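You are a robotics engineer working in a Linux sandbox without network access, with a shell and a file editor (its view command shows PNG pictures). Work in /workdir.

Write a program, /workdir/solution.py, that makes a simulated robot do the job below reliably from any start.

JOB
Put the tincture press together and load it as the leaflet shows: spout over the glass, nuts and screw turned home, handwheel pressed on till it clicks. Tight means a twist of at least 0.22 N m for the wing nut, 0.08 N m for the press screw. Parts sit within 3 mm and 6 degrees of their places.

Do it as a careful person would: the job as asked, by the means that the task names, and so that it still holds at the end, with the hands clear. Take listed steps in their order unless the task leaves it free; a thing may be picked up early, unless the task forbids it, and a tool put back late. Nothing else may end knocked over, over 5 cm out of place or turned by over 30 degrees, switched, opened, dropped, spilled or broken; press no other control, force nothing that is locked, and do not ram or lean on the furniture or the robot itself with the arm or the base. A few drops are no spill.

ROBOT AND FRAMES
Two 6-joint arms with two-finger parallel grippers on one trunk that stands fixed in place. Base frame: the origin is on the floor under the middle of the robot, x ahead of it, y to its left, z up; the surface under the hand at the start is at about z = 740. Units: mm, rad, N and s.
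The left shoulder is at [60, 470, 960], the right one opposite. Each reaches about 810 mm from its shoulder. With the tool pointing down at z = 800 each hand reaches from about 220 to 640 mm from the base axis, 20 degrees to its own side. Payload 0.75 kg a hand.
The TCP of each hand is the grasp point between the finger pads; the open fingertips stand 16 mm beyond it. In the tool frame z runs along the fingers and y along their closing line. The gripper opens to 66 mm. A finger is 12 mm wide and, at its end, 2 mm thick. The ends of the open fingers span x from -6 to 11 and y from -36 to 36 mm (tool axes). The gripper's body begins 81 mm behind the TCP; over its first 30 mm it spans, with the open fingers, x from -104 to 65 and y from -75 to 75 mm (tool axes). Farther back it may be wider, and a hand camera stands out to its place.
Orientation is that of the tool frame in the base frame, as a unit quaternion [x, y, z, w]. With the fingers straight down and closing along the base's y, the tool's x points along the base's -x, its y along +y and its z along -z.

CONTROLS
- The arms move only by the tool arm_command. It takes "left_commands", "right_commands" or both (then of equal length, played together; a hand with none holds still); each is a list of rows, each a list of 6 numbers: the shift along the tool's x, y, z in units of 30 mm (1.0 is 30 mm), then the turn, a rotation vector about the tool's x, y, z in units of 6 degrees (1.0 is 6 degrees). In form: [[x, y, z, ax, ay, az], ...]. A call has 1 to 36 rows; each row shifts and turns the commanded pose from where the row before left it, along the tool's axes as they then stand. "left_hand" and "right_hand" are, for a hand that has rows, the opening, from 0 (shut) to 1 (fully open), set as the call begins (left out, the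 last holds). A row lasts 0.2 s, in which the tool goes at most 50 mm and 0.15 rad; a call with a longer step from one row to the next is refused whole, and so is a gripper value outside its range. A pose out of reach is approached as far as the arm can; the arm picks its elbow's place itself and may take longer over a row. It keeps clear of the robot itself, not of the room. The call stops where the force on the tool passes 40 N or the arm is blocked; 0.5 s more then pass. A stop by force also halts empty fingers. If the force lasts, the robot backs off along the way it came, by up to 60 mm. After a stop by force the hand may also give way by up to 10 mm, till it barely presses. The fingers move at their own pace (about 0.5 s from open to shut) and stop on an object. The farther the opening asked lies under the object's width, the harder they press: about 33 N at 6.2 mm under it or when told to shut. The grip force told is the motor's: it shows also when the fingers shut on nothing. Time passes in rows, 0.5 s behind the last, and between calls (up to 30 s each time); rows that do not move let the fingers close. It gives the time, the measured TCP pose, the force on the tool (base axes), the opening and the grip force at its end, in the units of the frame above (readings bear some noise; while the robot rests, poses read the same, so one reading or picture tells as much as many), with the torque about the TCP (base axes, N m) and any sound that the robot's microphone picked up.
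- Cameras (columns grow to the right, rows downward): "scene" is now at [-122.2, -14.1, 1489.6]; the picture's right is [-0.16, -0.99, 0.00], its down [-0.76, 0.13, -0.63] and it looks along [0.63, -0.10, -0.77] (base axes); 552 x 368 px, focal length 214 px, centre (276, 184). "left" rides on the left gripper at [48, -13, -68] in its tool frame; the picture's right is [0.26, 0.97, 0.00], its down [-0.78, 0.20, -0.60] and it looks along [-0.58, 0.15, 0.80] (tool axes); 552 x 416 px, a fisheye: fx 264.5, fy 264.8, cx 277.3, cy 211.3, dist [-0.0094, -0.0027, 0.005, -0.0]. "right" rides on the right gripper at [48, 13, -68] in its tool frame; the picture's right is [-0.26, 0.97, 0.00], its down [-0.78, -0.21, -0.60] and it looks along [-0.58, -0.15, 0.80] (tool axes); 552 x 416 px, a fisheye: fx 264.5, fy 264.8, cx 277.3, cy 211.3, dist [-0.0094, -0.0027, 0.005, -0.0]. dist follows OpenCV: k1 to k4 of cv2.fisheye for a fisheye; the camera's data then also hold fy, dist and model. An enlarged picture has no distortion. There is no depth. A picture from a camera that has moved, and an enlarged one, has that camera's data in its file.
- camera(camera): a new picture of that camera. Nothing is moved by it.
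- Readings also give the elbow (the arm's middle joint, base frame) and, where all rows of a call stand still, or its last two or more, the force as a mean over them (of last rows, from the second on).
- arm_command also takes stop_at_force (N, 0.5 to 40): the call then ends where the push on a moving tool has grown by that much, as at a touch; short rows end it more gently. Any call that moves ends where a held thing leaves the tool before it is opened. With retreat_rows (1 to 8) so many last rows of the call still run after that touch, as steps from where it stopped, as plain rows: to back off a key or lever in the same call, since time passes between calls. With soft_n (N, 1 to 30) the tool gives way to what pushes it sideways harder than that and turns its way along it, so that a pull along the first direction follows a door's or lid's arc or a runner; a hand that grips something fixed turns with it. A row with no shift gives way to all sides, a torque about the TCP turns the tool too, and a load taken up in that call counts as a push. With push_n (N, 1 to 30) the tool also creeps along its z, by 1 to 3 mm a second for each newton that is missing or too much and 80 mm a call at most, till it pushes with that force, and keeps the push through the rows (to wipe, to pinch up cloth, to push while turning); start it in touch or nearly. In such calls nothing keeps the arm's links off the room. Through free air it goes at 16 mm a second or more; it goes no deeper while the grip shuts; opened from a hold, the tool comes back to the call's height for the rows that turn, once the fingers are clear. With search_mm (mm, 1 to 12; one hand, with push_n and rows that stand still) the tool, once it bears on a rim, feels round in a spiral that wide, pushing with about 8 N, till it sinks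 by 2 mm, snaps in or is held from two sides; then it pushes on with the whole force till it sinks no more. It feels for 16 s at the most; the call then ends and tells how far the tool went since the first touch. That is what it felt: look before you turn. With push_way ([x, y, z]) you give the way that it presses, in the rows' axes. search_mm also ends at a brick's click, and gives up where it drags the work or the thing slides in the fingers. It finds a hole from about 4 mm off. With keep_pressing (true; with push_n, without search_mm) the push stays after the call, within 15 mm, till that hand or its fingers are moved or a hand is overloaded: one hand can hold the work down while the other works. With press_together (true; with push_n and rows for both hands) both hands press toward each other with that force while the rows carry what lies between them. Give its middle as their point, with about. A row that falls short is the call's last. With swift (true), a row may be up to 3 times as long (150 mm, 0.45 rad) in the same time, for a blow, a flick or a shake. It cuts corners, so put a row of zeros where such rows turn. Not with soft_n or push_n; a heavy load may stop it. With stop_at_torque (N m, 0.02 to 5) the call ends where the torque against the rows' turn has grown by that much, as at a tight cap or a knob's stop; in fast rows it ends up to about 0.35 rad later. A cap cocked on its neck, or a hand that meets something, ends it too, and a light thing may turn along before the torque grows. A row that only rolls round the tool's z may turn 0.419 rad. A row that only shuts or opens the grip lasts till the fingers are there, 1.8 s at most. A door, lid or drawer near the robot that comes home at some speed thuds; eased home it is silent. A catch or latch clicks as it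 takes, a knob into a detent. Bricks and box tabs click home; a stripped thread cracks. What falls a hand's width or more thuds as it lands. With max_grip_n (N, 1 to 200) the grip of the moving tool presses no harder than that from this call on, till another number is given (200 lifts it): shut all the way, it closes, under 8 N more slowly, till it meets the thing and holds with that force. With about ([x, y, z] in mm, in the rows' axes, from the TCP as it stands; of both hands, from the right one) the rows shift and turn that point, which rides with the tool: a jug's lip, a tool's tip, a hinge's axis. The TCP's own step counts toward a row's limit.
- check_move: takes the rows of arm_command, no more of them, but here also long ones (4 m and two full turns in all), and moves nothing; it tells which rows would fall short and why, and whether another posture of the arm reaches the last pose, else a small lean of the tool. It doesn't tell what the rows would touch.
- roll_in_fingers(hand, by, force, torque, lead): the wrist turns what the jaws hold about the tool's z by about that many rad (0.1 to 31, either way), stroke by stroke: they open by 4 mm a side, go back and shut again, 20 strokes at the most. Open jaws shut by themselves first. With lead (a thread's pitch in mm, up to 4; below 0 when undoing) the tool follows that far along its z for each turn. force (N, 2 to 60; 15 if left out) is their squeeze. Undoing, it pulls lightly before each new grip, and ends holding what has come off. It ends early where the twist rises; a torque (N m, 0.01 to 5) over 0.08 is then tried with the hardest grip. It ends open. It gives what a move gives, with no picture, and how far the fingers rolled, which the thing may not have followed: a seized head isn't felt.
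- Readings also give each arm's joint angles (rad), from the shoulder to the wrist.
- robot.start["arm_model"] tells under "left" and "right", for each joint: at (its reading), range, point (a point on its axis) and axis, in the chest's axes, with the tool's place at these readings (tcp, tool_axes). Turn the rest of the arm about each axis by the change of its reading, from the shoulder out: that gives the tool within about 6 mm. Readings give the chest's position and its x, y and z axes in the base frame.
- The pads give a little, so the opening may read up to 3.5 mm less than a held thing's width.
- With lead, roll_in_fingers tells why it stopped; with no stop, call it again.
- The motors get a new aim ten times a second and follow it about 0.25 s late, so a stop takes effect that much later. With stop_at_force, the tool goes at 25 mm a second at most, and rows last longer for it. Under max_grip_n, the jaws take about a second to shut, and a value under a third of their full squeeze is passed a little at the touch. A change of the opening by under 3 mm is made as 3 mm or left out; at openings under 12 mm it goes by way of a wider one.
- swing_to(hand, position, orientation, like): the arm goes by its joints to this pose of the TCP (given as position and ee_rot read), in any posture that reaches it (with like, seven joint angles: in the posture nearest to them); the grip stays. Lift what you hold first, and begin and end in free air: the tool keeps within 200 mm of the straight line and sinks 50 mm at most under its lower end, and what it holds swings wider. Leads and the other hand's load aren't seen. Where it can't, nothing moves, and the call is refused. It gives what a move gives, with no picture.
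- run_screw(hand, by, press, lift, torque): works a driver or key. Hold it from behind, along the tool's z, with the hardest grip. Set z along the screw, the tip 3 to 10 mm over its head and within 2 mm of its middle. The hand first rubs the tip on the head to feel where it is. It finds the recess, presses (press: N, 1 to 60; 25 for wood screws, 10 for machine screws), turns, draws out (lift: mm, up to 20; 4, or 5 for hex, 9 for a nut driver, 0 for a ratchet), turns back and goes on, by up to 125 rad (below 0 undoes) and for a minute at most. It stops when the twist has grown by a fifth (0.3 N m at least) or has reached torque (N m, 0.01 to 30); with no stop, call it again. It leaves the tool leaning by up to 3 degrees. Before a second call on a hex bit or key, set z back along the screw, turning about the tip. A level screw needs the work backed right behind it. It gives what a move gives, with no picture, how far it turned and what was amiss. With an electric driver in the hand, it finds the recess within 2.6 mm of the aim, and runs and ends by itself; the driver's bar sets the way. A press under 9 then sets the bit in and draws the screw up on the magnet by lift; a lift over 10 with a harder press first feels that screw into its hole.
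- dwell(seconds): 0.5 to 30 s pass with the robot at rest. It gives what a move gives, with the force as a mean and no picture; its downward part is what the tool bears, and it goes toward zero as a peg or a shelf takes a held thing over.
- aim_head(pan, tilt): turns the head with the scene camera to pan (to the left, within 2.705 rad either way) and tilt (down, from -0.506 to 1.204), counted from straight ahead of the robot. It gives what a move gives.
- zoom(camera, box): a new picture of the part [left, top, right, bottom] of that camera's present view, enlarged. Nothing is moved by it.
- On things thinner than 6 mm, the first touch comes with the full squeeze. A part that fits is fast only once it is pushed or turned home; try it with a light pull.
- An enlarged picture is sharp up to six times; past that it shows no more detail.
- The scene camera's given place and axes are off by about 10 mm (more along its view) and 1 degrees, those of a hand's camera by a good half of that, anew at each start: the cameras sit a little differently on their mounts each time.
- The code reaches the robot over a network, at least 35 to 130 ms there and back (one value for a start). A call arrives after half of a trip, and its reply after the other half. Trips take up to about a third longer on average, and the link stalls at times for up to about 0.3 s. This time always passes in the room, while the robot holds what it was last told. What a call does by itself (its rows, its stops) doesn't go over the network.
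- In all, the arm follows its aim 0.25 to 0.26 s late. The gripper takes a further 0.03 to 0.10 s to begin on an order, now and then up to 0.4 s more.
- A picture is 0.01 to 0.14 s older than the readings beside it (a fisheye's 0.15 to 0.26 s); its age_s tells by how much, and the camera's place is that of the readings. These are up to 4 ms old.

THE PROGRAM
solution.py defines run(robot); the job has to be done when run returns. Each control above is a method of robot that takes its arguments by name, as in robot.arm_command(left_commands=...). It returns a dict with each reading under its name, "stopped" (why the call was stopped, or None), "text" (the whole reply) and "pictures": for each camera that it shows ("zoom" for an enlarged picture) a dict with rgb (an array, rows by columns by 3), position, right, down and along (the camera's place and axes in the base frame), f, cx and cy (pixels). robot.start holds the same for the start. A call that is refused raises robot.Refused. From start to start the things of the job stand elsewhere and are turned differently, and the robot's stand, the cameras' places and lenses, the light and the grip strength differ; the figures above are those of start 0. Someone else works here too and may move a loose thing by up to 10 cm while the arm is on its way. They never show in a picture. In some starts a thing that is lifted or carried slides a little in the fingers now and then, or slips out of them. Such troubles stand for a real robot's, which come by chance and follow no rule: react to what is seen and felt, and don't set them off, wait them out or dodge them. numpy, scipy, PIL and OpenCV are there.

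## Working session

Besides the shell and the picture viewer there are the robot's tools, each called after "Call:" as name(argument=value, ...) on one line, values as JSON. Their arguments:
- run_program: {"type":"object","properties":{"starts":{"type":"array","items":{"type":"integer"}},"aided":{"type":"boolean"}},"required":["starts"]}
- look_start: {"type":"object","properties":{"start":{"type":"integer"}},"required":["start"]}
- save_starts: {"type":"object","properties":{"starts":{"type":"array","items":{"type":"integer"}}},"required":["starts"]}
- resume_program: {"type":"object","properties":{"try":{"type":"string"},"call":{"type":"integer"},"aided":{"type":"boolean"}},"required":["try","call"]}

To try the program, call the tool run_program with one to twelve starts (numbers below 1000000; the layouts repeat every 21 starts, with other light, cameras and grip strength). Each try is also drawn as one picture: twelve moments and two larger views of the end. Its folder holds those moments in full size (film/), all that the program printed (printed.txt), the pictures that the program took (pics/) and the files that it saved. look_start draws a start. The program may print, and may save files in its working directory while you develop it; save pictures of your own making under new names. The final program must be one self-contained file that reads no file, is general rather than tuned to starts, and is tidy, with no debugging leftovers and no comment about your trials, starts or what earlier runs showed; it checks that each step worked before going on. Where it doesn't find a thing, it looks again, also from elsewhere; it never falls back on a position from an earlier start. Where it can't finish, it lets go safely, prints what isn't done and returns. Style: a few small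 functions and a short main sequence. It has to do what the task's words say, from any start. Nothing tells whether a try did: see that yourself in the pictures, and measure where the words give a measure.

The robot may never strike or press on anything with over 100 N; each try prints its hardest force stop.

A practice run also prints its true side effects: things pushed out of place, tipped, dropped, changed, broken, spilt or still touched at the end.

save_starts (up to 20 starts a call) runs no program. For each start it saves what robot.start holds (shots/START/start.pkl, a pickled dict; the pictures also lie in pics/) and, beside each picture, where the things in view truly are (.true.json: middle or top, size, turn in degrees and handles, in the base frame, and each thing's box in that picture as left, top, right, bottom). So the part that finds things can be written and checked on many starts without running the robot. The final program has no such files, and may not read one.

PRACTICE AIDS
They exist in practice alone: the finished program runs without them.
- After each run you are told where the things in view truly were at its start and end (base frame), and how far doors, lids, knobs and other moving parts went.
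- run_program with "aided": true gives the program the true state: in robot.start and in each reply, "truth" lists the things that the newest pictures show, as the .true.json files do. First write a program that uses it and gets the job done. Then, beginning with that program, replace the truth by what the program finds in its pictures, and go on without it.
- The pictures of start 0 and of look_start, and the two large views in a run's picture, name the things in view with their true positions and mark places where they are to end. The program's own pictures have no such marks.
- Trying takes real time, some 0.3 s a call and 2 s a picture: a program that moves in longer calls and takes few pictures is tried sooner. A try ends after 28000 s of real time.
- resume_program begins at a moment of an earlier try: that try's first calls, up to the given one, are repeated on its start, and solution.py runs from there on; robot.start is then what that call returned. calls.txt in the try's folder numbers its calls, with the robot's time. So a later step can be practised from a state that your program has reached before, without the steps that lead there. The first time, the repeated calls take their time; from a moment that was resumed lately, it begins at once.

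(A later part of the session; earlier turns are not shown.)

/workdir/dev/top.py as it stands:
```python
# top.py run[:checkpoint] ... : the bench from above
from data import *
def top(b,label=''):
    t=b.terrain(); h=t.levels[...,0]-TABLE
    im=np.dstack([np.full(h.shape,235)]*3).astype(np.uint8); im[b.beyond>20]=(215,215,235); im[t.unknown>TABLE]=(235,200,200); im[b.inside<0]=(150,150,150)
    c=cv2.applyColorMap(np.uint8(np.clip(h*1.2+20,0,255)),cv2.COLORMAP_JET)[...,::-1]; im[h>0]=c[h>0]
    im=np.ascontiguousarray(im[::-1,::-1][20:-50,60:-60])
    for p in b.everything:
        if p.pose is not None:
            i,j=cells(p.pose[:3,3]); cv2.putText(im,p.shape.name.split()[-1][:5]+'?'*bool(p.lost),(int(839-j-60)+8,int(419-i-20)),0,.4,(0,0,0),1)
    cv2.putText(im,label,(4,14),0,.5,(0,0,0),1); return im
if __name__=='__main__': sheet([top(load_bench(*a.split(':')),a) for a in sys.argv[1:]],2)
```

```bash
cd /workdir; cat src/9s_base.py src/9t_threads.py src/9z_main.py
```

```text
# ---------------------------------------------------------------- sliding the base within reach

WORKED_AT = np.array([(0, AXIS_Y, 0), (POSTS[0], AXIS_Y, 0), (POSTS[1], AXIS_Y, 0), (0, GLASS_Y, 0)])
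UPRIGHT_REACH = np.array([525, 540, 540, 575])      # of a hand that points down at each of those points
BALANCE, SPREAD = np.array([0, 15, 0]), 85          # the middle and the radius of the base's friction on the table


@dataclass(eq=False)
class Pull:
    """A straight pull at one of the posts, and the poses that the base passes through."""
    cost: float
    arm: Arm
    post: np.ndarray
    shift: np.ndarray
    path: np.ndarray


def track(bases, point):
    return place(bases, point[None])[..., 0, :2]


def shortfall(bench, bases):
    """For each pose of the base, by how much the arms fall short of the work on it."""
    far = bench.from_shoulders(place(bases, WORKED_AT))
    screw = np.maximum(far[..., 0, :] - 650, bench.from_shoulders(bench.screw.pose[:3, 3]) - 700).min(-1)
    return np.maximum((far.min(-1) - UPRIGHT_REACH).max(-1), screw)


def slides(start, post, shifts, count=12):
    """The poses that the base passes through, trailing like a cart, as its post is pulled by each of the shifts."""
    yaws, lever = [np.full(len(shifts), heading(start))], complex(*(post - BALANCE)[:2])
    for _ in range(count):
        across = np.imag(np.conj(lever * np.exp(1j * yaws[-1])) * (shifts @ [1, 1j]))
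        yaws.append(yaws[-1] + across / count / (SPREAD**2 + abs(lever) ** 2))
    line = track(start, post) + shifts[:, None] * np.linspace(0, 1, count + 1)[:, None]
    return pose(line[..., 0], line[..., 1], TABLE, np.transpose(yaws)) @ pose(*-post)


def gaps(paths, part):
    """How far the base's foot keeps from a part at each pose of the paths."""
    outline = np.vstack([part.shape.corners[::2], part.shape.edges[::8, :3]])
    return (abs(place(inv(paths) @ part.pose, outline)[..., :2]) - [100, 86]).max(-1).min(-1)


def margins(bench, bases):
    """How far the base's foot keeps inside the table's edge at each of the poses."""
    return bench.inside[cells(place(bases, rectangle(-100, 100, -86, 86, 0)))].min(-1)


def in_the_way(paths, part):
    """For each path, by how much it comes too near to a part."""
    gap = gaps(paths, part)
    return (np.minimum(gap[..., :1] - 3 + 2.5 * np.arange(gap.shape[-1]), 22) - gap).max(-1).clip(0, None)


def strain(arm, post, paths):
    """What each path asks of an arm, which is weak about its shoulder's upright axis."""
    out, runs = (track(paths, post) - arm.shoulder[:2]) @ [1, 1j], np.diff(track(paths, BALANCE) @ [1, 1j])
    drags = runs / np.hypot(abs(runs), SPREAD * np.diff(np.unwrap(heading(paths))))
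    lever = abs(np.imag(np.conj(out[:, 1:]) * drags)).max(1) * 1.1**arm.stalls
    return np.where((lever < 425) & (abs(out).max(1) < 790), 0.6 * np.maximum(lever - 330, 0), np.inf)


def pulls(bench, start, slack):
    """The pulls that spare the holder, keep to the table and end at most `slack` short of the arms' reach."""
    for post in WORKED_AT[1:3]:
        shifts = np.transpose(mesh(np.arange(220, 640, 20), np.arange(-360, 420, 20))) - track(start, post)
        paths = slides(start, post, shifts)
        keep = (norm(shifts, axis=1) > 15) & (shortfall(bench, paths[:, -1]) < slack)
        if not keep.any():
            continue
        shifts, paths = shifts[keep], paths[keep]
        gap, margin = gaps(paths, bench.holder), margins(bench, paths)
        safe = np.all((gap >= np.minimum(gap[:, :1] - 0.5, 10)) & (margin >= np.minimum(margin[:, :1], -10)), 1)
        pushed = shifts @ unit(start[:2, :3] @ post) < -0.85 * norm(shifts, axis=1)     # it may then swing either way
        costs = (RELAY + 0.03 * norm(shifts, axis=1) + 10 * abs(heading(inv(start) @ paths[:, -1])) + 40 * pushed
                 + 3 * in_the_way(paths, bench.holder) + 2 * np.maximum(25 - margin[:, -1], 0))
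        for arm in bench.arms:
            totals = np.where(safe, costs + strain(arm, post, paths), np.inf)
            yield from (Pull(totals[n], arm, post, shifts[n], paths[n]) for n in np.flatnonzero(totals < np.inf))


def rated(bench, courses):
    """Each course of pulls with its cost, that of clearing its way and that of working where it ends."""
    if not courses:
        return []
    paths = np.array([np.concatenate([pull.path for pull in course]) for course in courses])
    short, centre = shortfall(bench, paths[:, -1]), bench.from_shoulders(track(paths[:, -1], WORKED_AT[0]))
    costs = 2 * np.maximum(short + 28, 0) + 300 * (short > -5) + [sum(pull.cost for pull in course) for course in courses]
    for part in bench.parts:
        stretch = 0.15 * (np.maximum(centre - 560, 0) + np.maximum(bench.from_shoulders(part.pose[:3, 3]) - 560, 0)).min(1)
        costs += 3 * stretch if part is bench.screw else np.where(in_the_way(paths, part), RELAY, np.minimum(stretch, RELAY))
    return sorted(zip(costs, courses), key=lambda option: option[0])


def post_grasp(bench, pull):
    """The cost and the grasp with which the arm keeps the most room all through a pull."""
    grips = np.split(np.array(BASE.grasps), 2)[int(pull.post[0] > 0)]
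    fixed = [(HOLDER, bench.holder.pose), (SCREW, bench.screw.pose)]
    costs = np.max([efforts(pull.arm, grips, pose(*share * pull.shift) @ pull.path[:1], Terrain([(BASE, T)] + fixed, bench.beyond))[0]
                    for share, T in zip((0, 0.5, 1), pull.path[::6])], 0)
    return costs.min(), grips[costs.argmin()]


def plan_slide(bench):
    """The best course of one or two pulls."""
    options = rated(bench, [[pull] for pull in pulls(bench, bench.base.pose, np.inf)])
    stops = {(*(first.path[-1, :2, 3] // 60), heading(first.path[-1]) // 0.8): first for _, (first,) in options[::-1]}
    for first in stops.values():
        options += rated(bench, [[first, pull] for pull in pulls(bench, first.path[-1], -5)])[:3]
    best, grasp_cost = (np.inf, None), lru_cache(None)(lambda pull: post_grasp(bench, pull)[0])
    for cost, course in sorted(options, key=lambda option: option[0])[:200]:
        if cost + 15 > best[0]:
            break
        cost, end = cost + sum(map(grasp_cost, course)), course[-1].path[-1]
        if cost < best[0] and (shortfall(bench, end) > 0 or outlook(bench, bench.screw, end) < 60):
            best = cost, course
            note("slide", "%.0f" % cost, *[(p.arm.name[0], "%.0f+%.0f" % (p.cost, grasp_cost(p)), p.shift.round().tolist()) for p in course], end[:2, 3], "turn %.0f" % (57.3 * heading(inv(bench.base.pose) @ end)), "short %.0f" % shortfall(bench, end))
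    if best[1] is None:
        raise Setback("no hand can slide the base within reach")
    return best[1]


def clear_way(bench, path):
    """Move the parts that lie in the base's path, or that no hand could take to the press at its end."""
    one, other = (part for part in bench.parts if part.shape is NUT)
    if (one.pose - other.pose)[1, 3] * (path[-1] @ (one.seat - other.seat))[1, 3] < 0:
        one.seat, other.seat = other.seat, one.seat
    swept = [(BASE, T) for T in path] + [(FRAME, path[-1])]
    for part in bench.parts:
        staying = np.inf if in_the_way(path, part) else outlook(bench, part, path[-1])
        if staying > 60 and part is not bench.screw:
            make_room(bench, part, swept, path[-1])
            set_aside(bench, part, swept, path[-1], staying)


def slide(bench, pull):
    """Pull the base by a post; stop short if it is about to leave the table or to push something."""
    base, arm, post, grasp = bench.base, pull.arm, pull.post, post_grasp(bench, pull)[1]
    from_tool = (base.pose @ (pose(*post) - grasp.tool))[:2, 3]
    pushed = [part for part in bench.parts if part is not bench.screw and in_the_way(pull.path, part)]

    def safe(ahead):
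        guess = slides(base.pose, post, np.array([arm.tool[:2, 3] + from_tool - track(base.pose, post)]))[0, -1]
        T, support = fit(arm.look(), BASE, guess, [6, 6, 3, 0.02, 0.02, 0.1], axes=guess @ pose(*post), windows=(3, 2, 1.5))
        base.pose = pose(*T[:2, 3], TABLE, heading(T)) if support > BASE.support else guess
        step = slides(base.pose, post, ahead[None])[0, ::12]
        now, then = np.transpose([margins(bench, step) + 25]
                                 + [gaps(step, part) for part in bench.everything[1:] if part not in pushed])
        note("track", "%.2f" % support, untwist(inv(guess) @ T) * DEG, now.min().round(), then.min().round())
        return np.all(then > np.minimum(now - 1, 4))

    drag(bench, arm, base, grasp, pull.shift, safe)
    for part in bench.everything:
        part.lost = part is base or part in pushed or gaps(base.pose, part) < 10
    find_lost(bench)
    note("SLID", untwist(inv(pull.path[-1]) @ bench.base.pose) * DEG, "short %.0f" % shortfall(bench, bench.base.pose), "margin", margins(bench, base.pose))


def bring_base_near(bench):
    """Slide the base to where upright hands reach its studs and its screw."""
    for _ in range(6):
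        if shortfall(bench, bench.base.pose) <= 0 and outlook(bench, bench.screw, bench.base.pose) < 90:
            bench.sight_base(3)
            return clear_way(bench, bench.base.pose[None])
        course = plan_slide(bench)
        clear_way(bench, np.concatenate([pull.path for pull in course]))
        checkpoint(bench, "slide")
        slide(bench, course[0])
    raise Setback("the base does not come within reach")

# ---------------------------------------------------------------- turning and pressing

def take_upright(bench, arms, part, grasps):
    """Bring one of the hands straight down round a part, with room for its wrist to roll both ways."""
    grasps = [grasp for grasp in grasps if lean(grasp.tool) > PI - 0.01]
    tools = part.pose @ np.array([grasp.tool for grasp in grasps])
    costs = np.array([efforts(arm, grasps, part.pose[None], bench.terrain(part), 25)[0]
                      + 20 * abs(arm.side * arm.inverse(tools)[:, 5] + 0.8) for arm in arms])
    if not np.isfinite(costs.min()):
        raise Setback(f"no hand can turn the {part.shape.name}")
    a, g = np.unravel_index(costs.argmin(), costs.shape)
    approach(bench, arms[a], part, grasps[g])
    return arms[a], grasps[g]


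def tighten(arm, wanted, angle):
    """Turn on in small steps; whether the wrist's reading rose well past the wanted twist or stayed past it."""
    felt = [0, 0]
    for _ in range(int(angle / 0.02)):
        arm.send(np.vstack([arm.roll(0.02), np.zeros((2, 6))]))
        tell(arm, np.eye(4), "more")
        felt.append(arm.torque)
        if max(np.mean(felt[-3:]), felt[-1] - 0.08) >= wanted:
            return True
    return False


def run_down(bench, arm, part, grasp):
    """Turn a part down its thread in half turns, following its lead, until it bears; gives the wrist's friction."""
    friction = [0.1]
    for stroke in range(int(2 * part.drop / part.pitch) + 8):
        angle, to_go = max(2 - arm.side * arm.plan[5], 0.1), (part.pose - bench.base.pose @ part.seat)[2, 3]
        depth, share = np.clip(angle / (2 * PI) * part.pitch + (stroke == 0), 0, max(to_go, 0)), np.linspace(0, 1, 9)
        rows = arm.rows(arm.inverse(arm.planned @ pose(z=share * depth, yaw=share * angle)), turn=0.14)
        stopped = not arm.send(np.vstack([np.zeros(6), rows]), 0, stop_at_torque=0.15)
        tell(arm, bench.base.pose @ part.seat @ grasp.tool, "turn %d" % stroke)
        bears = stopped and tighten(arm, 0.15 + np.median(friction), 0.4)
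        part.pose = part.pose @ pose(z=-to_go if bears else -depth, yaw=heading(inv(part.pose) @ arm.tool @ inv(grasp.tool)))
        if bears:
            return np.median(friction)
        if abs(arm.gap - grasp.width) > 5:
            part.lost = True
            raise Setback(f"the {part.shape.name} has slipped between the fingers")
        arm.send(np.vstack([np.zeros(6), arm.roll(-PI)]), grasp.opening)
        friction.append(abs(arm.torque))
        if apart(arm.tool, arm.planned) > 1.5:
            arm.settle(arm.planned)
    raise Setback(f"the {part.shape.name} does not come tight")


def turn_home(bench, part):
    """Screw a part tight. A nut's wings slip between the pads at a high twist, so it is finished by its hub."""
    on_axis = [Grasp(pose(*-grasp.tool[:2, 3]) @ grasp.tool, grasp.width, grasp.opening)
               for grasp in part.shape.grasps if grasp.firm]
    arm, grasp = take_upright(bench, bench.arms, part, on_axis)
    friction = run_down(bench, arm, part, grasp)
    if part.shape is NUT:
        release(arm, grasp.opening)
        arm, grasp = take_upright(bench, [arm], part, grasps(0, 8, around(2), 2.5, 17, 40))
        arm.grip(0)
        if not tighten(arm, part.twist + 0.2 + friction, 1.8):
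            part.lost = True
            raise Setback("the wing nut is not tight")
    release(arm, grasp.opening)
    locate(bench, arm, bench.base)
    locate(bench, arm, part, turned=True)


def press_home(bench, part):
    """Press on the handwheel's hub with the shut fingertips until it clicks."""
    tips = grasps(0, part.shape.height, ANY_WAY, part.shape.height, 0, 0, (0, 0.15))
    costs = np.array([efforts(arm, tips, part.pose[None], bench.terrain(part), 25)[0] for arm in bench.arms])
    a, g = np.unravel_index(costs.argmin(), costs.shape)
    arm, tool = bench.arms[a], tips[g].tool
    bench.travel(arm, pose(z=25) @ part.pose @ tool)
    locate(bench, arm, part)
    arm.grip(0)
    arm.settle(pose(z=8) @ part.pose @ tool, 1.5)
    arm.glide(part.pose @ tool, 5)
    for force in (18, 24, 30, 30):
        if not any(hand.heard_snap for hand in bench.arms):
            arm.push(force)
            tell(arm, part.pose @ tool, "press %d" % force)
    release(arm, 0)
    arm.grip(WIDEST)
    if not any(hand.heard_snap for hand in bench.arms):
        raise Setback("the handwheel does not click")


# ---------------------------------------------------------------- the job

TRIES = 8


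def mount(bench, part):
    """Put one part on the press and make it fast, from whatever state it is in."""
    if part is bench.wheel:
        if not inspect(bench, bench.screw, bench.screw.pose):
            raise Setback("the screw's square cannot be made out")
        part.seat = pose(*part.seat[:3, 3], heading(inv(bench.base.pose) @ bench.screw.pose))
        for arm in bench.arms:
            arm.heard_snap &= part.mounted
    slack = part.drop + 3 if part.pitch or part is bench.wheel else 0
    if not seated(bench, part, slack):
        put_on(bench, part)
        if not seated(bench, part, slack):
            raise Setback(f"the {part.shape.name} did not go into its place")
    part.mounted = True
    checkpoint(bench, part.shape.name + " on")
    if part.pitch:
        turn_home(bench, part)
    if part is bench.wheel:
        press_home(bench, part)
    if slack and not seated(bench, part):
        raise Setback(f"the {part.shape.name} is not home")
    part.pose = bench.base.pose @ pose(*part.seat[:3, 3], heading(inv(bench.base.pose) @ part.pose))


def free_hands(bench):
    """Put back what is still held, and lift the open fingers off whatever they are at."""
    hold = bench.hold
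    if hold and hold.arm.gap > max(hold.grasp.width - 15, 1.5):
        try:
            put_aside(bench)
        except Setback:
            if bench.hold:
                let_go(bench)
    elif hold:
        bench.hold, hold.part.pose = None, pose(*hold.pose[:2, 3], hold.origin[2, 3]) @ pose(*-hold.origin[:3, 3]) @ hold.origin
    for arm in bench.arms:
        if arm.tool[2, 3] < TABLE + 270:
            release(arm, arm.gap + 8, 50)
        arm.grip(WIDEST)


def persist(bench, step, *arguments):
    """Do a step; after a setback, free the hands, find what is lost and try again."""
    for attempt in range(TRIES):
        try:
            if attempt:
                free_hands(bench)
            if step is not survey:
                find_lost(bench)
            return step(bench, *arguments)
        except Setback as setback:
            note("SETBACK", setback)
            bench.shun()
            if attempt == TRIES - 1:
                raise


def run(robot):
    bench = Bench(robot)
    to_mount = list(bench.parts)
    try:
        persist(bench, survey)
        checkpoint(bench, "surveyed")
        persist(bench, bring_base_near)
        while to_mount:
            checkpoint(bench, "step%d" % (13 - len(to_mount)))
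            persist(bench, mount, to_mount[0])
            to_mount.pop(0)
    except Setback as setback:
        print(f"Stopped, as {setback}. Not mounted:", ", ".join(part.shape.name for part in to_mount))
        with suppress(Setback):
            free_hands(bench)
    for arm in bench.arms:
        with suppress(Setback):
            bench.park(arm)
```

```bash
cd /workdir; ls dev; cat dev/harness.py dev/note.py dev/tell.py dev/all.py; cat nn.sh; cat dev/ed.py dev/data.py; cat dev/t27.py dev/allplans.sh; ls runs | tail -30
```

```text
aid.py
all.py
allplans.sh
basefits.pkl
cal14.pkl
cal6.py
data.py
dims.py
e1.py
e2.py
e3.py
e4.py
e5.py
e6.py
e6b.py
e7.py
ed.py
fake.py
fing14.pkl
harness.py
kin.py
lg.py
lib0.py
m0.py
m1.py
m2.py
m3.py
m4.py
m5.py
m6.py
m7.py
mon.sh
mv.py
names.py
note.py
poses7.pkl
pv.py
replay.py
t1.py
t10.py
t11.py
t12.py
t13.py
t14.py
t15.py
t16.py
t17.py
t18.py
t19.py
t2.py
t20.py
t21.py
t22.py
t23.py
t24.py
t25.py
t26.py
t27.py
t28.py
t29.py
t3.py
t30.py
t31.py
t32.py
t33.py
t34.py
t35.py
t36.py
t37.py
t38.py
t39.py
t4.py
t40.py
t41.py
t42.py
t43.py
t44.py
t45.py
t46.py
t47.py
t48.py
t49.py
t5.py
t50.py
t51.py
t52.py
t53.py
t6.py
t7.py
t8.py
t9.py
tell.py
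top.py
vis.py
x1.py
x10.py
x11.py
x2.py
x3.py
x4.py
x5.py
x6.py
x7.py
x8.py
x9.py


# ================================================================ development harness
import pickle, time, os, sys, resource
from PIL import Image
np.set_printoptions(precision=2, suppress=True, linewidth=220)
class Logged:
    def __init__(s, robot):
        s.r = robot; s.start = robot.start; s.Refused = robot.Refused; s.log = [('start', {}, s.slim(robot.start))]; s.truth = {}; s.note(robot.start)
    def slim(s, out):
        return {k: (v if k != 'pictures' else {c: {a: b for a, b in p.items() if a != 'rgb'} for c, p in v.items()}) for k, v in out.items()}
    def note(s, out):
        for t in out.get('truth') or []: s.truth[t['name']] = t
    def __getattr__(s, name):
        def call(**kw):
            out = getattr(s.r, name)(**kw); s.log.append((name, kw, s.slim(out))); s.note(out); return out
        return call
    def save(s): pickle.dump(s.log, open('log.pkl', 'wb'))

NOTES = []; CHECKS = {}; FIRST = [0]; DEG = np.array([1, 1, 1, 57.3, 57.3, 57.3])
def calls(): return FIRST[0] + len(LOG.log) - 1
def note(*a):
    NOTES.append(' '.join(str(np.round(x, 1)) if isinstance(x, np.ndarray) else str(x) for x in (calls(),) + a))
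def snapshot(b):
    h = b.hold
    return dict(call=calls(), beyond=b.beyond.astype(np.float16)[::4, ::4], inside=b.inside.astype(np.float16)[::2, ::2], bases=list(b.bases), seat=b.wheel.seat, seats=[p.seat for p in b.parts], holder_shift=b.holder_shift.copy(),
                sightings=[(b.arms.index(v.arm), v.read, v.in_tool, T, n) for v, T, n in b.sightings],
                arms=[{k: np.copy(v) for k, v in vars(a).items() if k in ('offsets', 'mount_error', 'sag', 'aim', 'plan', 'way', 'fingers_seen', 'heard_snap')} for a in b.arms],
                parts=[(p.pose, p.mounted, p.lost) for p in b.everything],
                hold=h and (b.arms.index(h.arm), b.parts.index(h.part), h.grasp.__dict__, h.in_tool, h.origin))
def restore(b, st):
    import types
    for a, d in zip(b.arms, st['arms']): vars(a).update(d)
    for p, (T, m, l) in zip(b.everything, st['parts']): p.pose, p.mounted, p.lost = T, m, l
    b.beyond = st['beyond'].astype(np.float32).repeat(4, 0).repeat(4, 1); b.bases = st['bases']; b.inside = st['inside'].astype(np.float32).repeat(2, 0).repeat(2, 1) if 'inside' in st else b.inside; b.wheel.seat = st['seat']; b.holder_shift = st.get('holder_shift', np.zeros(2))
    for p, T in zip(b.parts, st.get('seats', [])): p.seat = T
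    b.sightings = [(types.SimpleNamespace(arm=b.arms[a], read=r, in_tool=i), T, n) for a, r, i, T, n in st['sightings']]
    if st['hold']:
        a, p, g, T, o = st['hold']; h = b.hold = Hold.__new__(Hold)
        h.arm, h.part, h.grasp, h.shape, h.in_tool, h.origin = b.arms[a], b.parts[p], Grasp(**g), b.parts[p].shape, T, o
def checkpoint(b, name): CHECKS[name] = snapshot(b); note('CHECKPOINT', name)
def wrap(body, resume=None):
    """resume: (run folder, checkpoint name or None)"""
    def run(robot):
        global LOG
        t0 = time.time(); LOG = Logged(robot); origin = robot.start
        if resume:
            folder = '/workdir/runs/' + resume[0]
            whole = pickle.load(open(folder + '/state.pkl', 'rb')); st = whole['checks'][resume[1]] if resume[1] else whole
            FIRST[0] = st['call']; origin = whole['origin']
            now = LOG.start; LOG.start = origin; b = Bench(LOG); LOG.start = now
            for a in b.arms: a.take(now if 'left_position' in now else origin)
            restore(b, st)
        else: b = Bench(LOG)
        try: body(b)
        except Exception: import traceback; NOTES.append(traceback.format_exc()); print(NOTES[-1].splitlines()[-1])
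        LOG.save(); open('notes.txt', 'w').write('\n'.join(NOTES) + '\n')
        pickle.dump(dict(snapshot(b), checks=CHECKS, origin=origin), open('state.pkl', 'wb'))
        print('real %d' % (time.time() - t0), sum('SETBACK' in n for n in NOTES), 'setbacks', resource.getrusage(0).ru_maxrss // 1000, 'MB')
    return run
def tell(arm, goal, tag):
    t = arm.reply['text']; snd = [l for l in t.splitlines() if any(w in l.lower() for w in ('heard',))]
    note(tag, (arm.tool - goal)[:3, 3], 'roll %.3f aim %.3f' % (arm.side * arm.read[5], arm.side * arm.aim[5]), arm.force, 'tq %.2f' % arm.torque, 'gap', arm.gap, 't', arm.reply['time'], arm.reply['stopped'] or '', *snd)

plain_run, PlainBench = run, Bench
def whole(b):
    global Bench
    Bench = lambda robot: b
    plain_run(None)
def work(bench, first):
    if first < 2: persist(bench, bring_base_near)
    for n, part in list(enumerate(bench.parts))[max(first - 2, 0):]:
        checkpoint(bench, "step%d" % (n + 2)); persist(bench, mount, part)
    for arm in bench.arms: bench.park(arm)
run = wrap(whole)
#!/bin/bash
# nn.sh run [from to] : outline of the notes, or all of them between two calls
f=/workdir/runs/$1/notes.txt
if [ -z "$2" ]; then grep -E "^[0-9]+ (plan|SETBACK|SLID|slid|post|search|CHECKPOINT step)|Error" $f | grep -v "CHECK" | cut -c1-${W:-130}; else awk -v a=$2 -v b=$3 '$1>=a && $1<=b' $f | grep -v CHECKPOINT | cut -c1-${W:-150}; fi
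def sub(f,a,b,n=1):
    f='/workdir/src/'+f if '/' not in f else '/workdir/'+f
    s=open(f).read(); assert s.count(a)>=1,(f,a); open(f,'w').write(s.replace(a,b) if n==0 else s.replace(a,b,n))
def cut(f,a,b,new):
    f='/workdir/src/'+f; s=open(f).read(); i=s.index(a); j=s.index(b,i) if b else len(s); open(f,'w').write(s[:i]+new+s[j:])
import sys, pickle, json, glob, os, time
sys.path.insert(0,'/workdir')
import numpy as np, cv2
from PIL import Image
import types
S=types.ModuleType('S'); sys.modules['S']=S
exec(compile(''.join(open(f).read() for f in sorted(glob.glob('/workdir/src/*.py'))),'S','exec'),S.__dict__)
from S import *
np.set_printoptions(precision=2, suppress=True, linewidth=220)
def picture(f):
    p=json.load(open(f.replace('.png','.json'))); p['rgb']=np.array(Image.open(f).convert('RGB')); return p
class Stub: pass
def load_run(run):
    """arms, views (with .file, .call) of a logged run"""
    log=pickle.load(open(run+'/log.pkl','rb')); r=Stub()
    if log[0][0]=='start': r.start=dict(log[0][2]); log=log[1:]
    else: r.start=pickle.load(open('/workdir/shots/%s/start.pkl'%run.split('start')[-1],'rb'))
    r.start['pictures']={h:picture(f'{run}/pics/000_{h}.png') for h in ('left','right')}
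    arms={h:Arm(r,h) for h in ('left','right')}
    files=[f for f in sorted(glob.glob(run+'/pics/*.png'),key=lambda f:int(os.path.basename(f).split('_')[0])) if '/000_' not in f]; views=[]; k=0
    for i,(name,kw,out) in enumerate(log):
        if 'left_position' in out:
            for a in arms.values(): a.take(out)
        if name in('camera','zoom'):
            if kw['camera']!='scene':
                v=View(arms[kw['camera']],picture(files[k])); v.file=files[k]; v.call=i+1; v.truth=out.get('truth'); views.append(v)
            k+=1
    return arms,views,log
def truths(s):
    T=[]
    for c in ('scene','left','right'):
        for t in json.load(open(f'/workdir/shots/{s}/pics/000_{c}.true.json'))['things']:
            if not any(u['name']==t['name'] and u['centre']==t['centre'] for u in T): T.append(t)
    return T
KEY={'base':'BASE','glass':'GLASS','pan':'PAN','disc':'DISC','sleeve':'SLEEVE','bundle':'BUNDLE','plate':'PLATE','crossbar':'BAR','nut':'NUT','screw':'SCREW','handwheel':'WHEEL','holder':'HOLDER'}
def true_pose(t):
    k=KEY.get(t['name'].split()[-1])
    if not k: return None,None
    sh=getattr(S,k); T=pose(*t['centre'][:2],TABLE,np.radians(t['yaw']))
    if k=='PAN': T=T@pose(y=18)
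    if k=='NUT': T=T@LYING
    if k=='SCREW': T=T@pose(z=8)
    return sh,T
def overlay(v,items,scale=1.0,gamma=0.8):
    im=cv2.resize((255*v.rgb**gamma).astype(np.uint8),None,fx=scale,fy=scale,interpolation=cv2.INTER_CUBIC)
    for i,(sh,T) in enumerate(items):
        _,uv,_=v.outline(sh,T,[o for j,o in enumerate(items) if j!=i])
        for u in uv: cv2.circle(im,tuple(np.round(((u+.5)*scale-.5)*16).astype(int).tolist()),18,[(255,0,255),(0,255,0),(0,255,255),(255,255,0)][i%4],-1,cv2.LINE_AA,4)
    return im
def sheet(ims,cols,out='/workdir/pics/a.png'):
    h=max(i.shape[0] for i in ims); w=max(i.shape[1] for i in ims); R=-(-len(ims)//cols); o=np.zeros((R*h,cols*w,3),np.uint8)
    for k,i in enumerate(ims):
        if i.ndim==2: i=np.dstack([i]*3)
        o[k//cols*h:k//cols*h+i.shape[0],k%cols*w:k%cols*w+i.shape[1]]=i
    Image.fromarray(o).save(out)
STARTS=[0,2,3,4,5,7,9,11,13,14,15,17]
S.pickle=pickle; exec(open('/workdir/dev/note.py').read(),S.__dict__); DEG=S.DEG
def load_bench(run, check=None):
    whole=pickle.load(open('/workdir/runs/%s/state.pkl'%run,'rb')); st=whole['checks'][check] if check else whole
    r=Stub(); r.start=whole['origin']; b=Bench(r); S.restore(b,st)
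    for a in b.arms: a.read=a.plan
    return b
def true_bench(s):
    r=Stub(); r.start=pickle.load(open('/workdir/shots/%s/start.pkl'%s,'rb')); b=Bench(r)
    for t in truths(s):
        sh,T=true_pose(t)
        for p in b.everything:
            if p.shape is sh and p.lost: b.put(p,T); break
    if b.holder.lost and not b.screw.lost: b.put(b.holder,b.screw.pose@pose(z=-8))
    if b.screw.lost and not b.holder.lost: b.put(b.screw,b.holder.pose@pose(z=8))
    m=min(p.corners[:,0].min() for p in b.everything if not p.lost)
    b.mark_out(np.float32(MAP_X-max(e for e in (170,206,256,264) if e<=m+(4 if e<260 else -25))))
    return b
S.note=lambda *a: print(*[np.round(x,1) if isinstance(x,np.ndarray) else x for x in a]); S.checkpoint=lambda *a: None
def run_views(run, check=None):
    """bench with the calibration of a checkpoint and {call: view}"""
    b=load_bench(run,check); R='/workdir/runs/'+run; log=pickle.load(open(R+'/log.pkl','rb')); off=pickle.load(open(R+'/state.pkl','rb'))['call']-(len(log)-1)
    files=iter(f for f in sorted(glob.glob(R+'/pics/*.png'),key=lambda f:int(os.path.basename(f).split('_')[0])) if '/000_' not in f); todo={}; last=log[0][2]
    for i,(name,kw,out) in enumerate(log):
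        if 'left_position' in out: last=out
        if name in('camera','zoom'): todo[i+off]=(kw['camera'],next(files),last)
    def get(c):
        cam,f,state=todo[c]; a=b.arms[cam=='right']; a.take(state); return View(a,picture(f))
    get.calls=list(todo); return b,get
from data import *
LINES=[]
S.note=lambda *a: LINES.append(' '.join(str(np.round(x) if isinstance(x,np.ndarray) else x) for x in a))
def pick(b,arm,part,grasp): b.held=part; b.hold=types.SimpleNamespace(part=part,check=lambda *a:0)
def set_down(b,spot): b.put(b.held,pose(*spot[:2,3],TABLE,heading(spot)) if lean(spot)<1 else spot); b.hold=None
def slide(b,pull): b.put(b.base,pull.path[-1]); PATHS.append(pull.path)
S.pick,S.set_down,S.slide=pick,set_down,slide; S.drag=lambda *a:0; S.locate=lambda *a:0; S.Bench.sight_base=lambda *a:0
for s in map(int,sys.argv[1:]):
    b=true_bench(s); LINES.clear(); PATHS=[]; t0=time.time()
    missing=[p.shape.name for p in b.everything if p.lost]; b.parts=[p for p in b.parts if not p.lost]; before=b.things(); msg='ok'
    if sum(p.shape is NUT for p in b.parts)<2:
        n=[p for p in b.everything if p.shape is NUT and p.lost]
        for k,p in enumerate(n):
            b.put(p,free_spots(NUT,b.terrain().free,1)[0]); b.parts.insert(len(b.parts)-2,p)
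    try:
        S.bring_base_near(b); after=b.things(); n0=len(LINES); t1=time.time()
        for part in b.parts:
            S.make_room(b,part,[],b.base.pose); goal=S.fetch(b,part,b.base.pose@pose(z=part.drop)@part.seats,True); b.put(part,pose(z=-part.drop*(not part.pitch))@goal); part.mounted=True; b.hold=None
            if part.pitch: S.upright_grasp(b,part); part.pose=pose(z=-part.drop)@goal
    except Setback as e: msg=str(e); after=b.things(); n0=len(LINES); t1=time.time()
    print(s,msg,missing,'%.0f+%.0fs'%(t1-t0,time.time()-t1),'aside',sum(l.startswith('plan') for l in LINES[:n0]),'carries',len(LINES)-n0,'slides',len(PATHS),[l for l in LINES if l.startswith('plan holder')],[l for l in LINES if l.startswith('slide')][-1:],flush=True)
    pickle.dump(([(k.name,T) for k,T in before],[(k.name,T) for k,T in after],PATHS,list(LINES)),open('/tmp/plan%d.pkl'%s,'wb'))
#!/bin/bash
cd /workdir/dev; (python3 t27.py 0 1 2 3 4 5 6 7 8 9 > /tmp/o1 2>&1 &  python3 t27.py 10 11 12 13 14 15 16 17 18 19 > /tmp/o2 2>&1; wait); cat /tmp/o1 /tmp/o2 | sed "s/\[\] //g; s/\['slide//; s/'\]//; s/\. / /g; s/  */ /g; s/aside/as/; s/carries/car/; s/slides/sl/" | cut -c1-170
035_start22
035_start23
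035_start24
035_start25
035_start26
035_start27
035_start28
035_start30
035_start34
036_start21
036_start22
036_start23
036_start25
036_start27
036_start28
036_start30
036_start34
037_start22
038_start22
039_start22
040_start42
040_start44
040_start46
040_start47
040_start49
040_start52
040_start53
040_start54
040_start58
040_start59
```

View /workdir/start0/pics/000_scene.png

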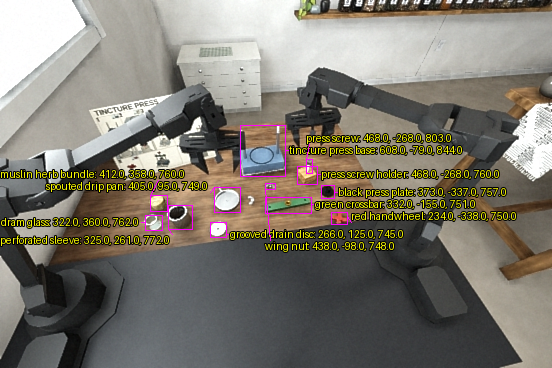

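```bash
cd /workdir; for r in runs/040_*; do echo == $r $(tail -1 $r/notes.txt | cut -c1-10); grep -E "SETBACK" $r/notes.txt | cut -c1-110; done; df -h /workdir | tail -1
```

```text
== runs/040_start42 894 SITS h
119 SETBACK the fingers did not get round the wing nut
130 SETBACK the fingers did not get round the wing nut
164 SETBACK the fingers did not get round the wing nut
179 SETBACK the wing nut is not in the hand as it should be
192 SETBACK the fingers did not get round the wing nut
== runs/040_start44 1014 SITS
114 SETBACK the wing nut is not where it was
175 SETBACK the fingers did not get round the wing nut
372 SETBACK the base does not come within reach
== runs/040_start46 868 SITS h
165 SETBACK the wing nut is not where it was
176 SETBACK the wing nut is not where it was
== runs/040_start47 847 SITS h
159 SETBACK the fingers did not get round the wing nut
== runs/040_start49 1027 SITS
160 SETBACK the wing nut is not in the hand as it should be
187 SETBACK the wing nut is not in the hand as it should be
== runs/040_start52 1007 SITS
76 SETBACK the pan is not where it was
173 SETBACK the wing nut has slid in the hand
215 SETBACK the fingers did not get round the wing nut
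962 SETBACK the fingers did not get round the handwheel
== runs/040_start53 1011 SITS
251 SETBACK the pan did not go into its place
343 SETBACK the sleeve does not go down
387 SETBACK the sleeve is not where it was
832 SETBACK the handwheel is not where it was
885 SETBACK the fingers did not get round the handwheel
900 SETBACK the fingers did not get round the handwheel
942 SETBACK the handwheel does not click
952 SETBACK the handwheel is not where it was
== runs/040_start54 922 SITS h
216 SETBACK the sleeve is not where it was
== runs/040_start58 431 SETBAC
150 SETBACK the right arm was stopped: stopped in row 8 (right hand): the held thing left the tool; the comman
191 SETBACK the crossbar cannot be found
230 SETBACK the crossbar cannot be found
268 SETBACK the crossbar cannot be found
308 SETBACK the crossbar cannot be found
349 SETBACK the crossbar cannot be found
391 SETBACK the crossbar cannot be found
431 SETBACK the crossbar cannot be found
== runs/040_start59 878 SITS h
152 SETBACK the fingers did not get round the wing nut
448 SETBACK the crossbar is not in the hand as it should be
/dev/vda        252G  6.0G   76G   8% /
```

```bash
cd /workdir; ./nn.sh 040_start58 | head -40; cat dev/t51.py | head -30
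```

```text
83 slide 285 ('r', '38+7', [-155.0, -44.0]) ('r', '44+7', [-30.0, -142.0]) [ 384.7 -134.2] turn -86 short -34
83 plan pan left [519.1 256.6] goal [522. 258. 740.] cost 0+0+29 tilt 0.00
105 plan sleeve left [352.3 317.7] goal [330. 122. 740.] cost 0+0+15 tilt 0.00
122 plan plate right [364.   24.8] goal [ 364. -280.  740.] cost 2+2+0 tilt 0.19
141 plan crossbar right [ 686.4 -188.7]  [350.  -4. 740.] cost 30+16+130 tilt 0.55
150 SETBACK the right arm was stopped: stopped in row 8 (right hand): the held thing left the tool; the commanded pose is now the 
191 SETBACK the crossbar cannot be found
230 SETBACK the crossbar cannot be found
268 SETBACK the crossbar cannot be found
308 SETBACK the crossbar cannot be found
349 SETBACK the crossbar cannot be found
391 SETBACK the crossbar cannot be found
431 SETBACK the crossbar cannot be found
from data import *
from top import top
ims=[]
for s in map(int,sys.argv[1:]):
    b=true_bench(s); ims.append(top(b,str(s)))
sheet(ims,2)
```

```bash
cd /workdir; W=170 ./nn.sh 040_start42 105 215; cat dev/t53.py
```

```text
105 hand crossbar 0.90 gap 29.4 [-0.   0.1 -1.7 -0.3  0.5 -0. ]
107 hand crossbar 0.89 gap 29.4 [-0.1  0.2 -1.6 -0.7  0.3 -0. ]
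113 measure crossbar right 0.87 [-0.3  0.6  0.4 -0.3 -0.   0.1] 
113 plan wing nut right [ 450.7 -101.2] goal [ 570.  -276.   744.4] cost 22+25+1 tilt 0.71
115 measure wing nut right 0.90 [-1.5 -1.3  1.4 -0.1  0.2  1.2] 
118 measure wing nut right 0.88 [-0.2 -0.7  0.5 -0.1  0.   0.4] 
119 at [ 3.5 -3.2 -4.5  0.5  0.2 -0.1] [-8.2 -9.4 14.1]
119 SETBACK the fingers did not get round the wing nut
124 slide 174 ('l', '40+21', [-220.0, 45.0]) ('r', '41+7', [-176.0, -65.0]) [338. -50.] turn -12 short -26
124 slide 172 ('l', '46+18', [-220.0, 25.0]) ('r', '41+7', [-181.0, -51.0]) [335.  -48.4] turn -10 short -30
124 plan wing nut right [449.5 -99. ] goal [ 298.  -194.   741.7] cost 16+19+22 tilt 0.65
127 measure wing nut right 0.76 [-2.2 -0.9  0.   0.1  0.1 17.7] 
129 measure wing nut right 0.78 [ 0.5 -0.9  0.2  0.1  0.  -0.1] 
130 at [-4.1 -1.5 -6.5  0.  -0.3  0.2] [ -9.2 -11.7  11.5]
130 SETBACK the fingers did not get round the wing nut
135 slide 174 ('l', '40+21', [-220.0, 45.0]) ('r', '41+7', [-176.0, -65.0]) [338. -50.] turn -12 short -26
135 slide 172 ('l', '46+18', [-220.0, 25.0]) ('r', '41+7', [-181.0, -51.0]) [335.  -48.4] turn -10 short -30
135 plan wing nut right [449.7 -97.6] goal [ 312. -312.  740.] cost 29+28+6 tilt 0.85
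138 measure wing nut right 0.77 [-0.6 -0.1  0.2 -0.1 -0.2  0.5] 
141 measure wing nut right 0.78 [ 0.1 -0.1 -0.  -0.2  0.1 -0. ] 
142 at [ 0.4  0.5 -0.5 -0.1  0.   0.1] [-3.3 -5.9  5.2]
145 hand wing nut 0.74 gap 38.4 [ 0.1  0.2 -0.1  0.1  0.8  0.2]
147 hand wing nut 0.76 gap 38.4 [-0.1  0.2 -0.   0.3  1.2  0.4]
154 measure wing nut right 0.63 [  -0.6   -1.3    0.8   -0.4    0.7 -130.3] [61.5 60.6 60.4 60.  58.8]
154 plan wing nut left [379.1 -20. ] goal [346.  164.  741.7] cost 17+18+3 tilt 0.71
158 measure wing nut left 0.88 [-1.3 -4.3  1.1  0.2 -0.8  0.8] 
163 measure wing nut left 0.76 [ 0.  -0.7 -0.3 -0.   0.5  0.1] 
164 at [-5.5 -0.3 -5.3 -0.1 -0.2  0.2] [-7.8 10.7 12.2]
164 SETBACK the fingers did not get round the wing nut
169 slide 149 ('l', '40+21', [-220.0, 45.0]) ('r', '41+7', [-176.0, -65.0]) [338. -50.] turn -12 short -26
169 slide 147 ('l', '46+18', [-220.0, 25.0]) ('r', '41+7', [-181.0, -51.0]) [335.  -48.4] turn -10 short -30
169 plan wing nut left [380.3 -19.1] goal [310.  180.  743.3] cost 12+24+3 tilt 0.30
172 measure wing nut left 0.82 [ 0.4  0.4 -0.8 -0.1  0.6  1.9] 
176 measure wing nut left 0.83 [ 0.3 -0.3 -0.3 -0.1 -0.1  1.1] 
177 at [-1.2  1.3  1.  -0.1 -0.2 -0.2] [-2.3  3.9  2.4]
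179 SETBACK the wing nut is not in the hand as it should be
186 measure wing nut left 0.89 [  7.    2.5  -0.7   0.2   7.2 -18.8] [85.  44.8 39.6 36.6 29.3]
186 measure wing nut left 0.88 [-0.1  0.5  0.1  0.1 -0.2 -1.5] 
186 slide 149 ('l', '40+21', [-220.0, 45.0]) ('r', '41+7', [-176.0, -65.0]) [338. -50.] turn -12 short -26
186 slide 147 ('l', '46+18', [-220.0, 25.0]) ('r', '41+7', [-181.0, -51.0]) [335.  -48.4] turn -10 short -30
186 plan wing nut left [373.9 -19.5] goal [340.  164.  744.4] cost 21+27+3 tilt 0.43
189 measure wing nut left 0.97 [ 1.7 -2.3  0.4  0.1  0.1  0.1] 
191 measure wing nut left 0.94 [ 0.3  0.2  0.4  0.2 -0.3  0.4] 
192 at [-1.9  0.2 -3.   0.1  0.1  0.1] [-1.8  2.5  8.8]
192 SETBACK the fingers did not get round the wing nut
197 slide 149 ('l', '40+21', [-220.0, 45.0]) ('r', '41+7', [-176.0, -65.0]) [338. -50.] turn -12 short -26
197 slide 147 ('l', '46+18', [-220.0, 25.0]) ('r', '41+7', [-181.0, -51.0]) [335.  -48.4] turn -10 short -30
197 plan wing nut left [372.5 -19. ] goal [540.  196.  744.4] cost 25+27+3 tilt 0.20
200 measure wing nut left 0.89 [-0.9  0.4 -0.7 -0.4  0.3 -0.5] 
202 measure wing nut left 0.90 [ 0.3 -0.1 -0.2 -0.3  0.  -0.5] 
203 at [-1.2  0.4  1.1  0.1  0.2 -0.3] [0.1 1.  2.5]
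206 hand wing nut 0.93 gap 37.8 [ 2.4 -0.  -0.4  1.1  0.  -0.2]
208 hand wing nut 0.94 gap 37.8 [ 2.4 -0.  -0.3  1.1  0.  -0.2]
214 measure wing nut left 0.76 [ -2.    0.3  -5.4 -31.5  -0.8  -2.8] [74.4 73.4 71.7 69.8 68.2]
from data import *
import re
rows=[]
for d in sorted(glob.glob('/workdir/runs/040_start*')+glob.glob('/workdir/runs/036_start*')):
    run=os.path.basename(d); L=pickle.load(open(d+'/log.pkl','rb')); N=open(d+'/notes.txt').read().splitlines()
    b=load_bench(run)
    for k,l in enumerate(N):
        if re.match(r'\d+ at ',l) and 'wing nut' in N[k-1]:
            c=int(l.split()[0]); n,kw,o=L[c]; a=b.arms['right_commands' in kw]; a.take(o); T=a.tool
            if T[2,3]>800: continue
            v=np.array(re.findall(r'-?\d+\.\d*',l),float); short=(T[:3,:3]@v[:3])[2]
            tips=np.array([(x,y*(a.gap/2+.7),15.7) for x in(-.7,9.5) for y in(-1,1)]); z=place(T,tips)[:,2].min()-TABLE
            if a.gap>48: rows.append((T[2,0],T[2,1],z,short,a.force[2],int(run.split('start')[1]),c,'SETBACK' in N[k+1]))
rows=np.array(sorted(rows)); 
for lo,hi in((-1,-.5),(-.5,-.3),(-.3,0),(0,.3),(.3,.5),(.5,1)):
    r=rows[(rows[:,0]>=lo)&(rows[:,0]<hi)]
    print(lo,hi,len(r),'tip z',np.sort(r[:,2]).round(0),'\n   short+force',np.sort(r[:,3]+r[:,4]).round(0))
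print(rows[rows[:,7]>0])
```

```bash
cd /workdir/dev; python3 t53.py 2>&1 | cut -c1-200
```

```text
-1 -0.5 28 tip z [-2. -2. -2. -1. -1. -1. -0. -0. -0. -0. -0.  0.  0.  0.  0.  0.  0.  0.  0.  1.  1.  1.  1.  1.  1.  1.  3.  6.] 
   short+force [ 2.  3.  3.  3.  3.  3.  4.  4.  5.  5.  5.  5.  6.  6.  6.  6.  8.  8.  8.  9.  9. 11. 13. 13. 15. 19. 19. 30.]
-0.5 -0.3 16 tip z [-2. -2. -2. -1. -1. -0. -0. -0.  0.  0.  1.  1.  1.  1.  2.  9.] 
   short+force [ 2.  2.  3.  3.  4.  7.  7.  7.  7.  8.  8. 10. 11. 13. 25. 30.]
-0.3 0 29 tip z [-1. -1. -1. -0. -0.  0.  0.  0.  0.  0.  1.  2.  2.  5.  5.  7.  7.  7.  7.  7.  7.  8.  8.  8.  8.  8.  8.  8.  9.] 
   short+force [ 0.  1.  1.  1.  2.  2.  2.  2.  2.  2.  2.  2.  3.  3.  3.  3.  3.  3.  3.  3.  5.  5.  6.  7.  9.  9. 10. 12. 12.]
0 0.3 29 tip z [-1. -1. -0. -0. -0.  0.  0.  0.  0.  0.  0.  0.  0.  1.  1.  1.  1.  1.  1.  2.  2.  4.  5.  6.  7.  7.  8. 11. 21.] 
   short+force [-1.  1.  1.  1.  2.  2.  2.  2.  3.  3.  3.  3.  4.  5.  5.  6.  6.  6.  6.  7.  7.  7.  8.  9.  9. 11. 13. 13. 19.]
0.3 0.5 20 tip z [0. 0. 0. 1. 1. 1. 1. 1. 1. 1. 1. 2. 2. 3. 3. 5. 9. 9. 9. 9.] 
   short+force [-0.  2.  2.  2.  2.  2.  3.  3.  3.  4.  5.  7.  7.  7.  7.  9. 10. 10. 11. 12.]
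0.5 1 11 tip z [ 1.  1.  1.  1.  1.  2.  2.  2.  5. 10. 10.] 
   short+force [ 1.  2.  2.  3.  3.  3.  4.  5.  6.  7. 21.]
[[ -0.65  -0.    -0.42   2.23  10.3   23.   378.     1.  ]
 [ -0.64   0.     0.56   3.45   9.1   27.   449.     1.  ]
 [ -0.64   0.    -0.27   2.29  12.4   23.   305.     1.  ]
 [ -0.61   0.     0.23  -0.06   3.1   49.   158.     1.  ]
 [ -0.58   0.3   -0.09   7.61  22.6   47.   159.     1.  ]
 [ -0.58  -0.31   0.66   7.75  11.5   42.   130.     1.  ]
 [ -0.58  -0.3   -0.34   7.29  12.2   42.   164.     1.  ]
 [ -0.44   0.     0.61   2.73   9.8   27.   539.     1.  ]
 [ -0.43   0.3   -0.04   7.75  22.    44.   175.     1.  ]
 [ -0.42   0.31   0.73   8.08  17.1   59.   152.     1.  ]
 [ -0.28   0.3    0.43   3.32   8.8   42.   192.     1.  ]
 [ -0.15   0.01   0.13   1.85  10.5   27.   460.     1.  ]
 [  0.14   0.     0.75   1.74  11.2   27.    97.     1.  ]
 [  0.27   0.31   2.47   3.76   9.5   52.   215.     1.  ]
 [  0.29  -0.28  21.18  22.08  -3.5   49.   185.     1.  ]
 [  0.29   0.     4.35  -1.31   2.4   42.   177.     1.  ]
 [  0.44  -0.01   0.63   1.62   9.9   23.   408.     1.  ]
 [  0.58  -0.31   1.68   6.41  14.1   42.   119.     1.  ]]
```

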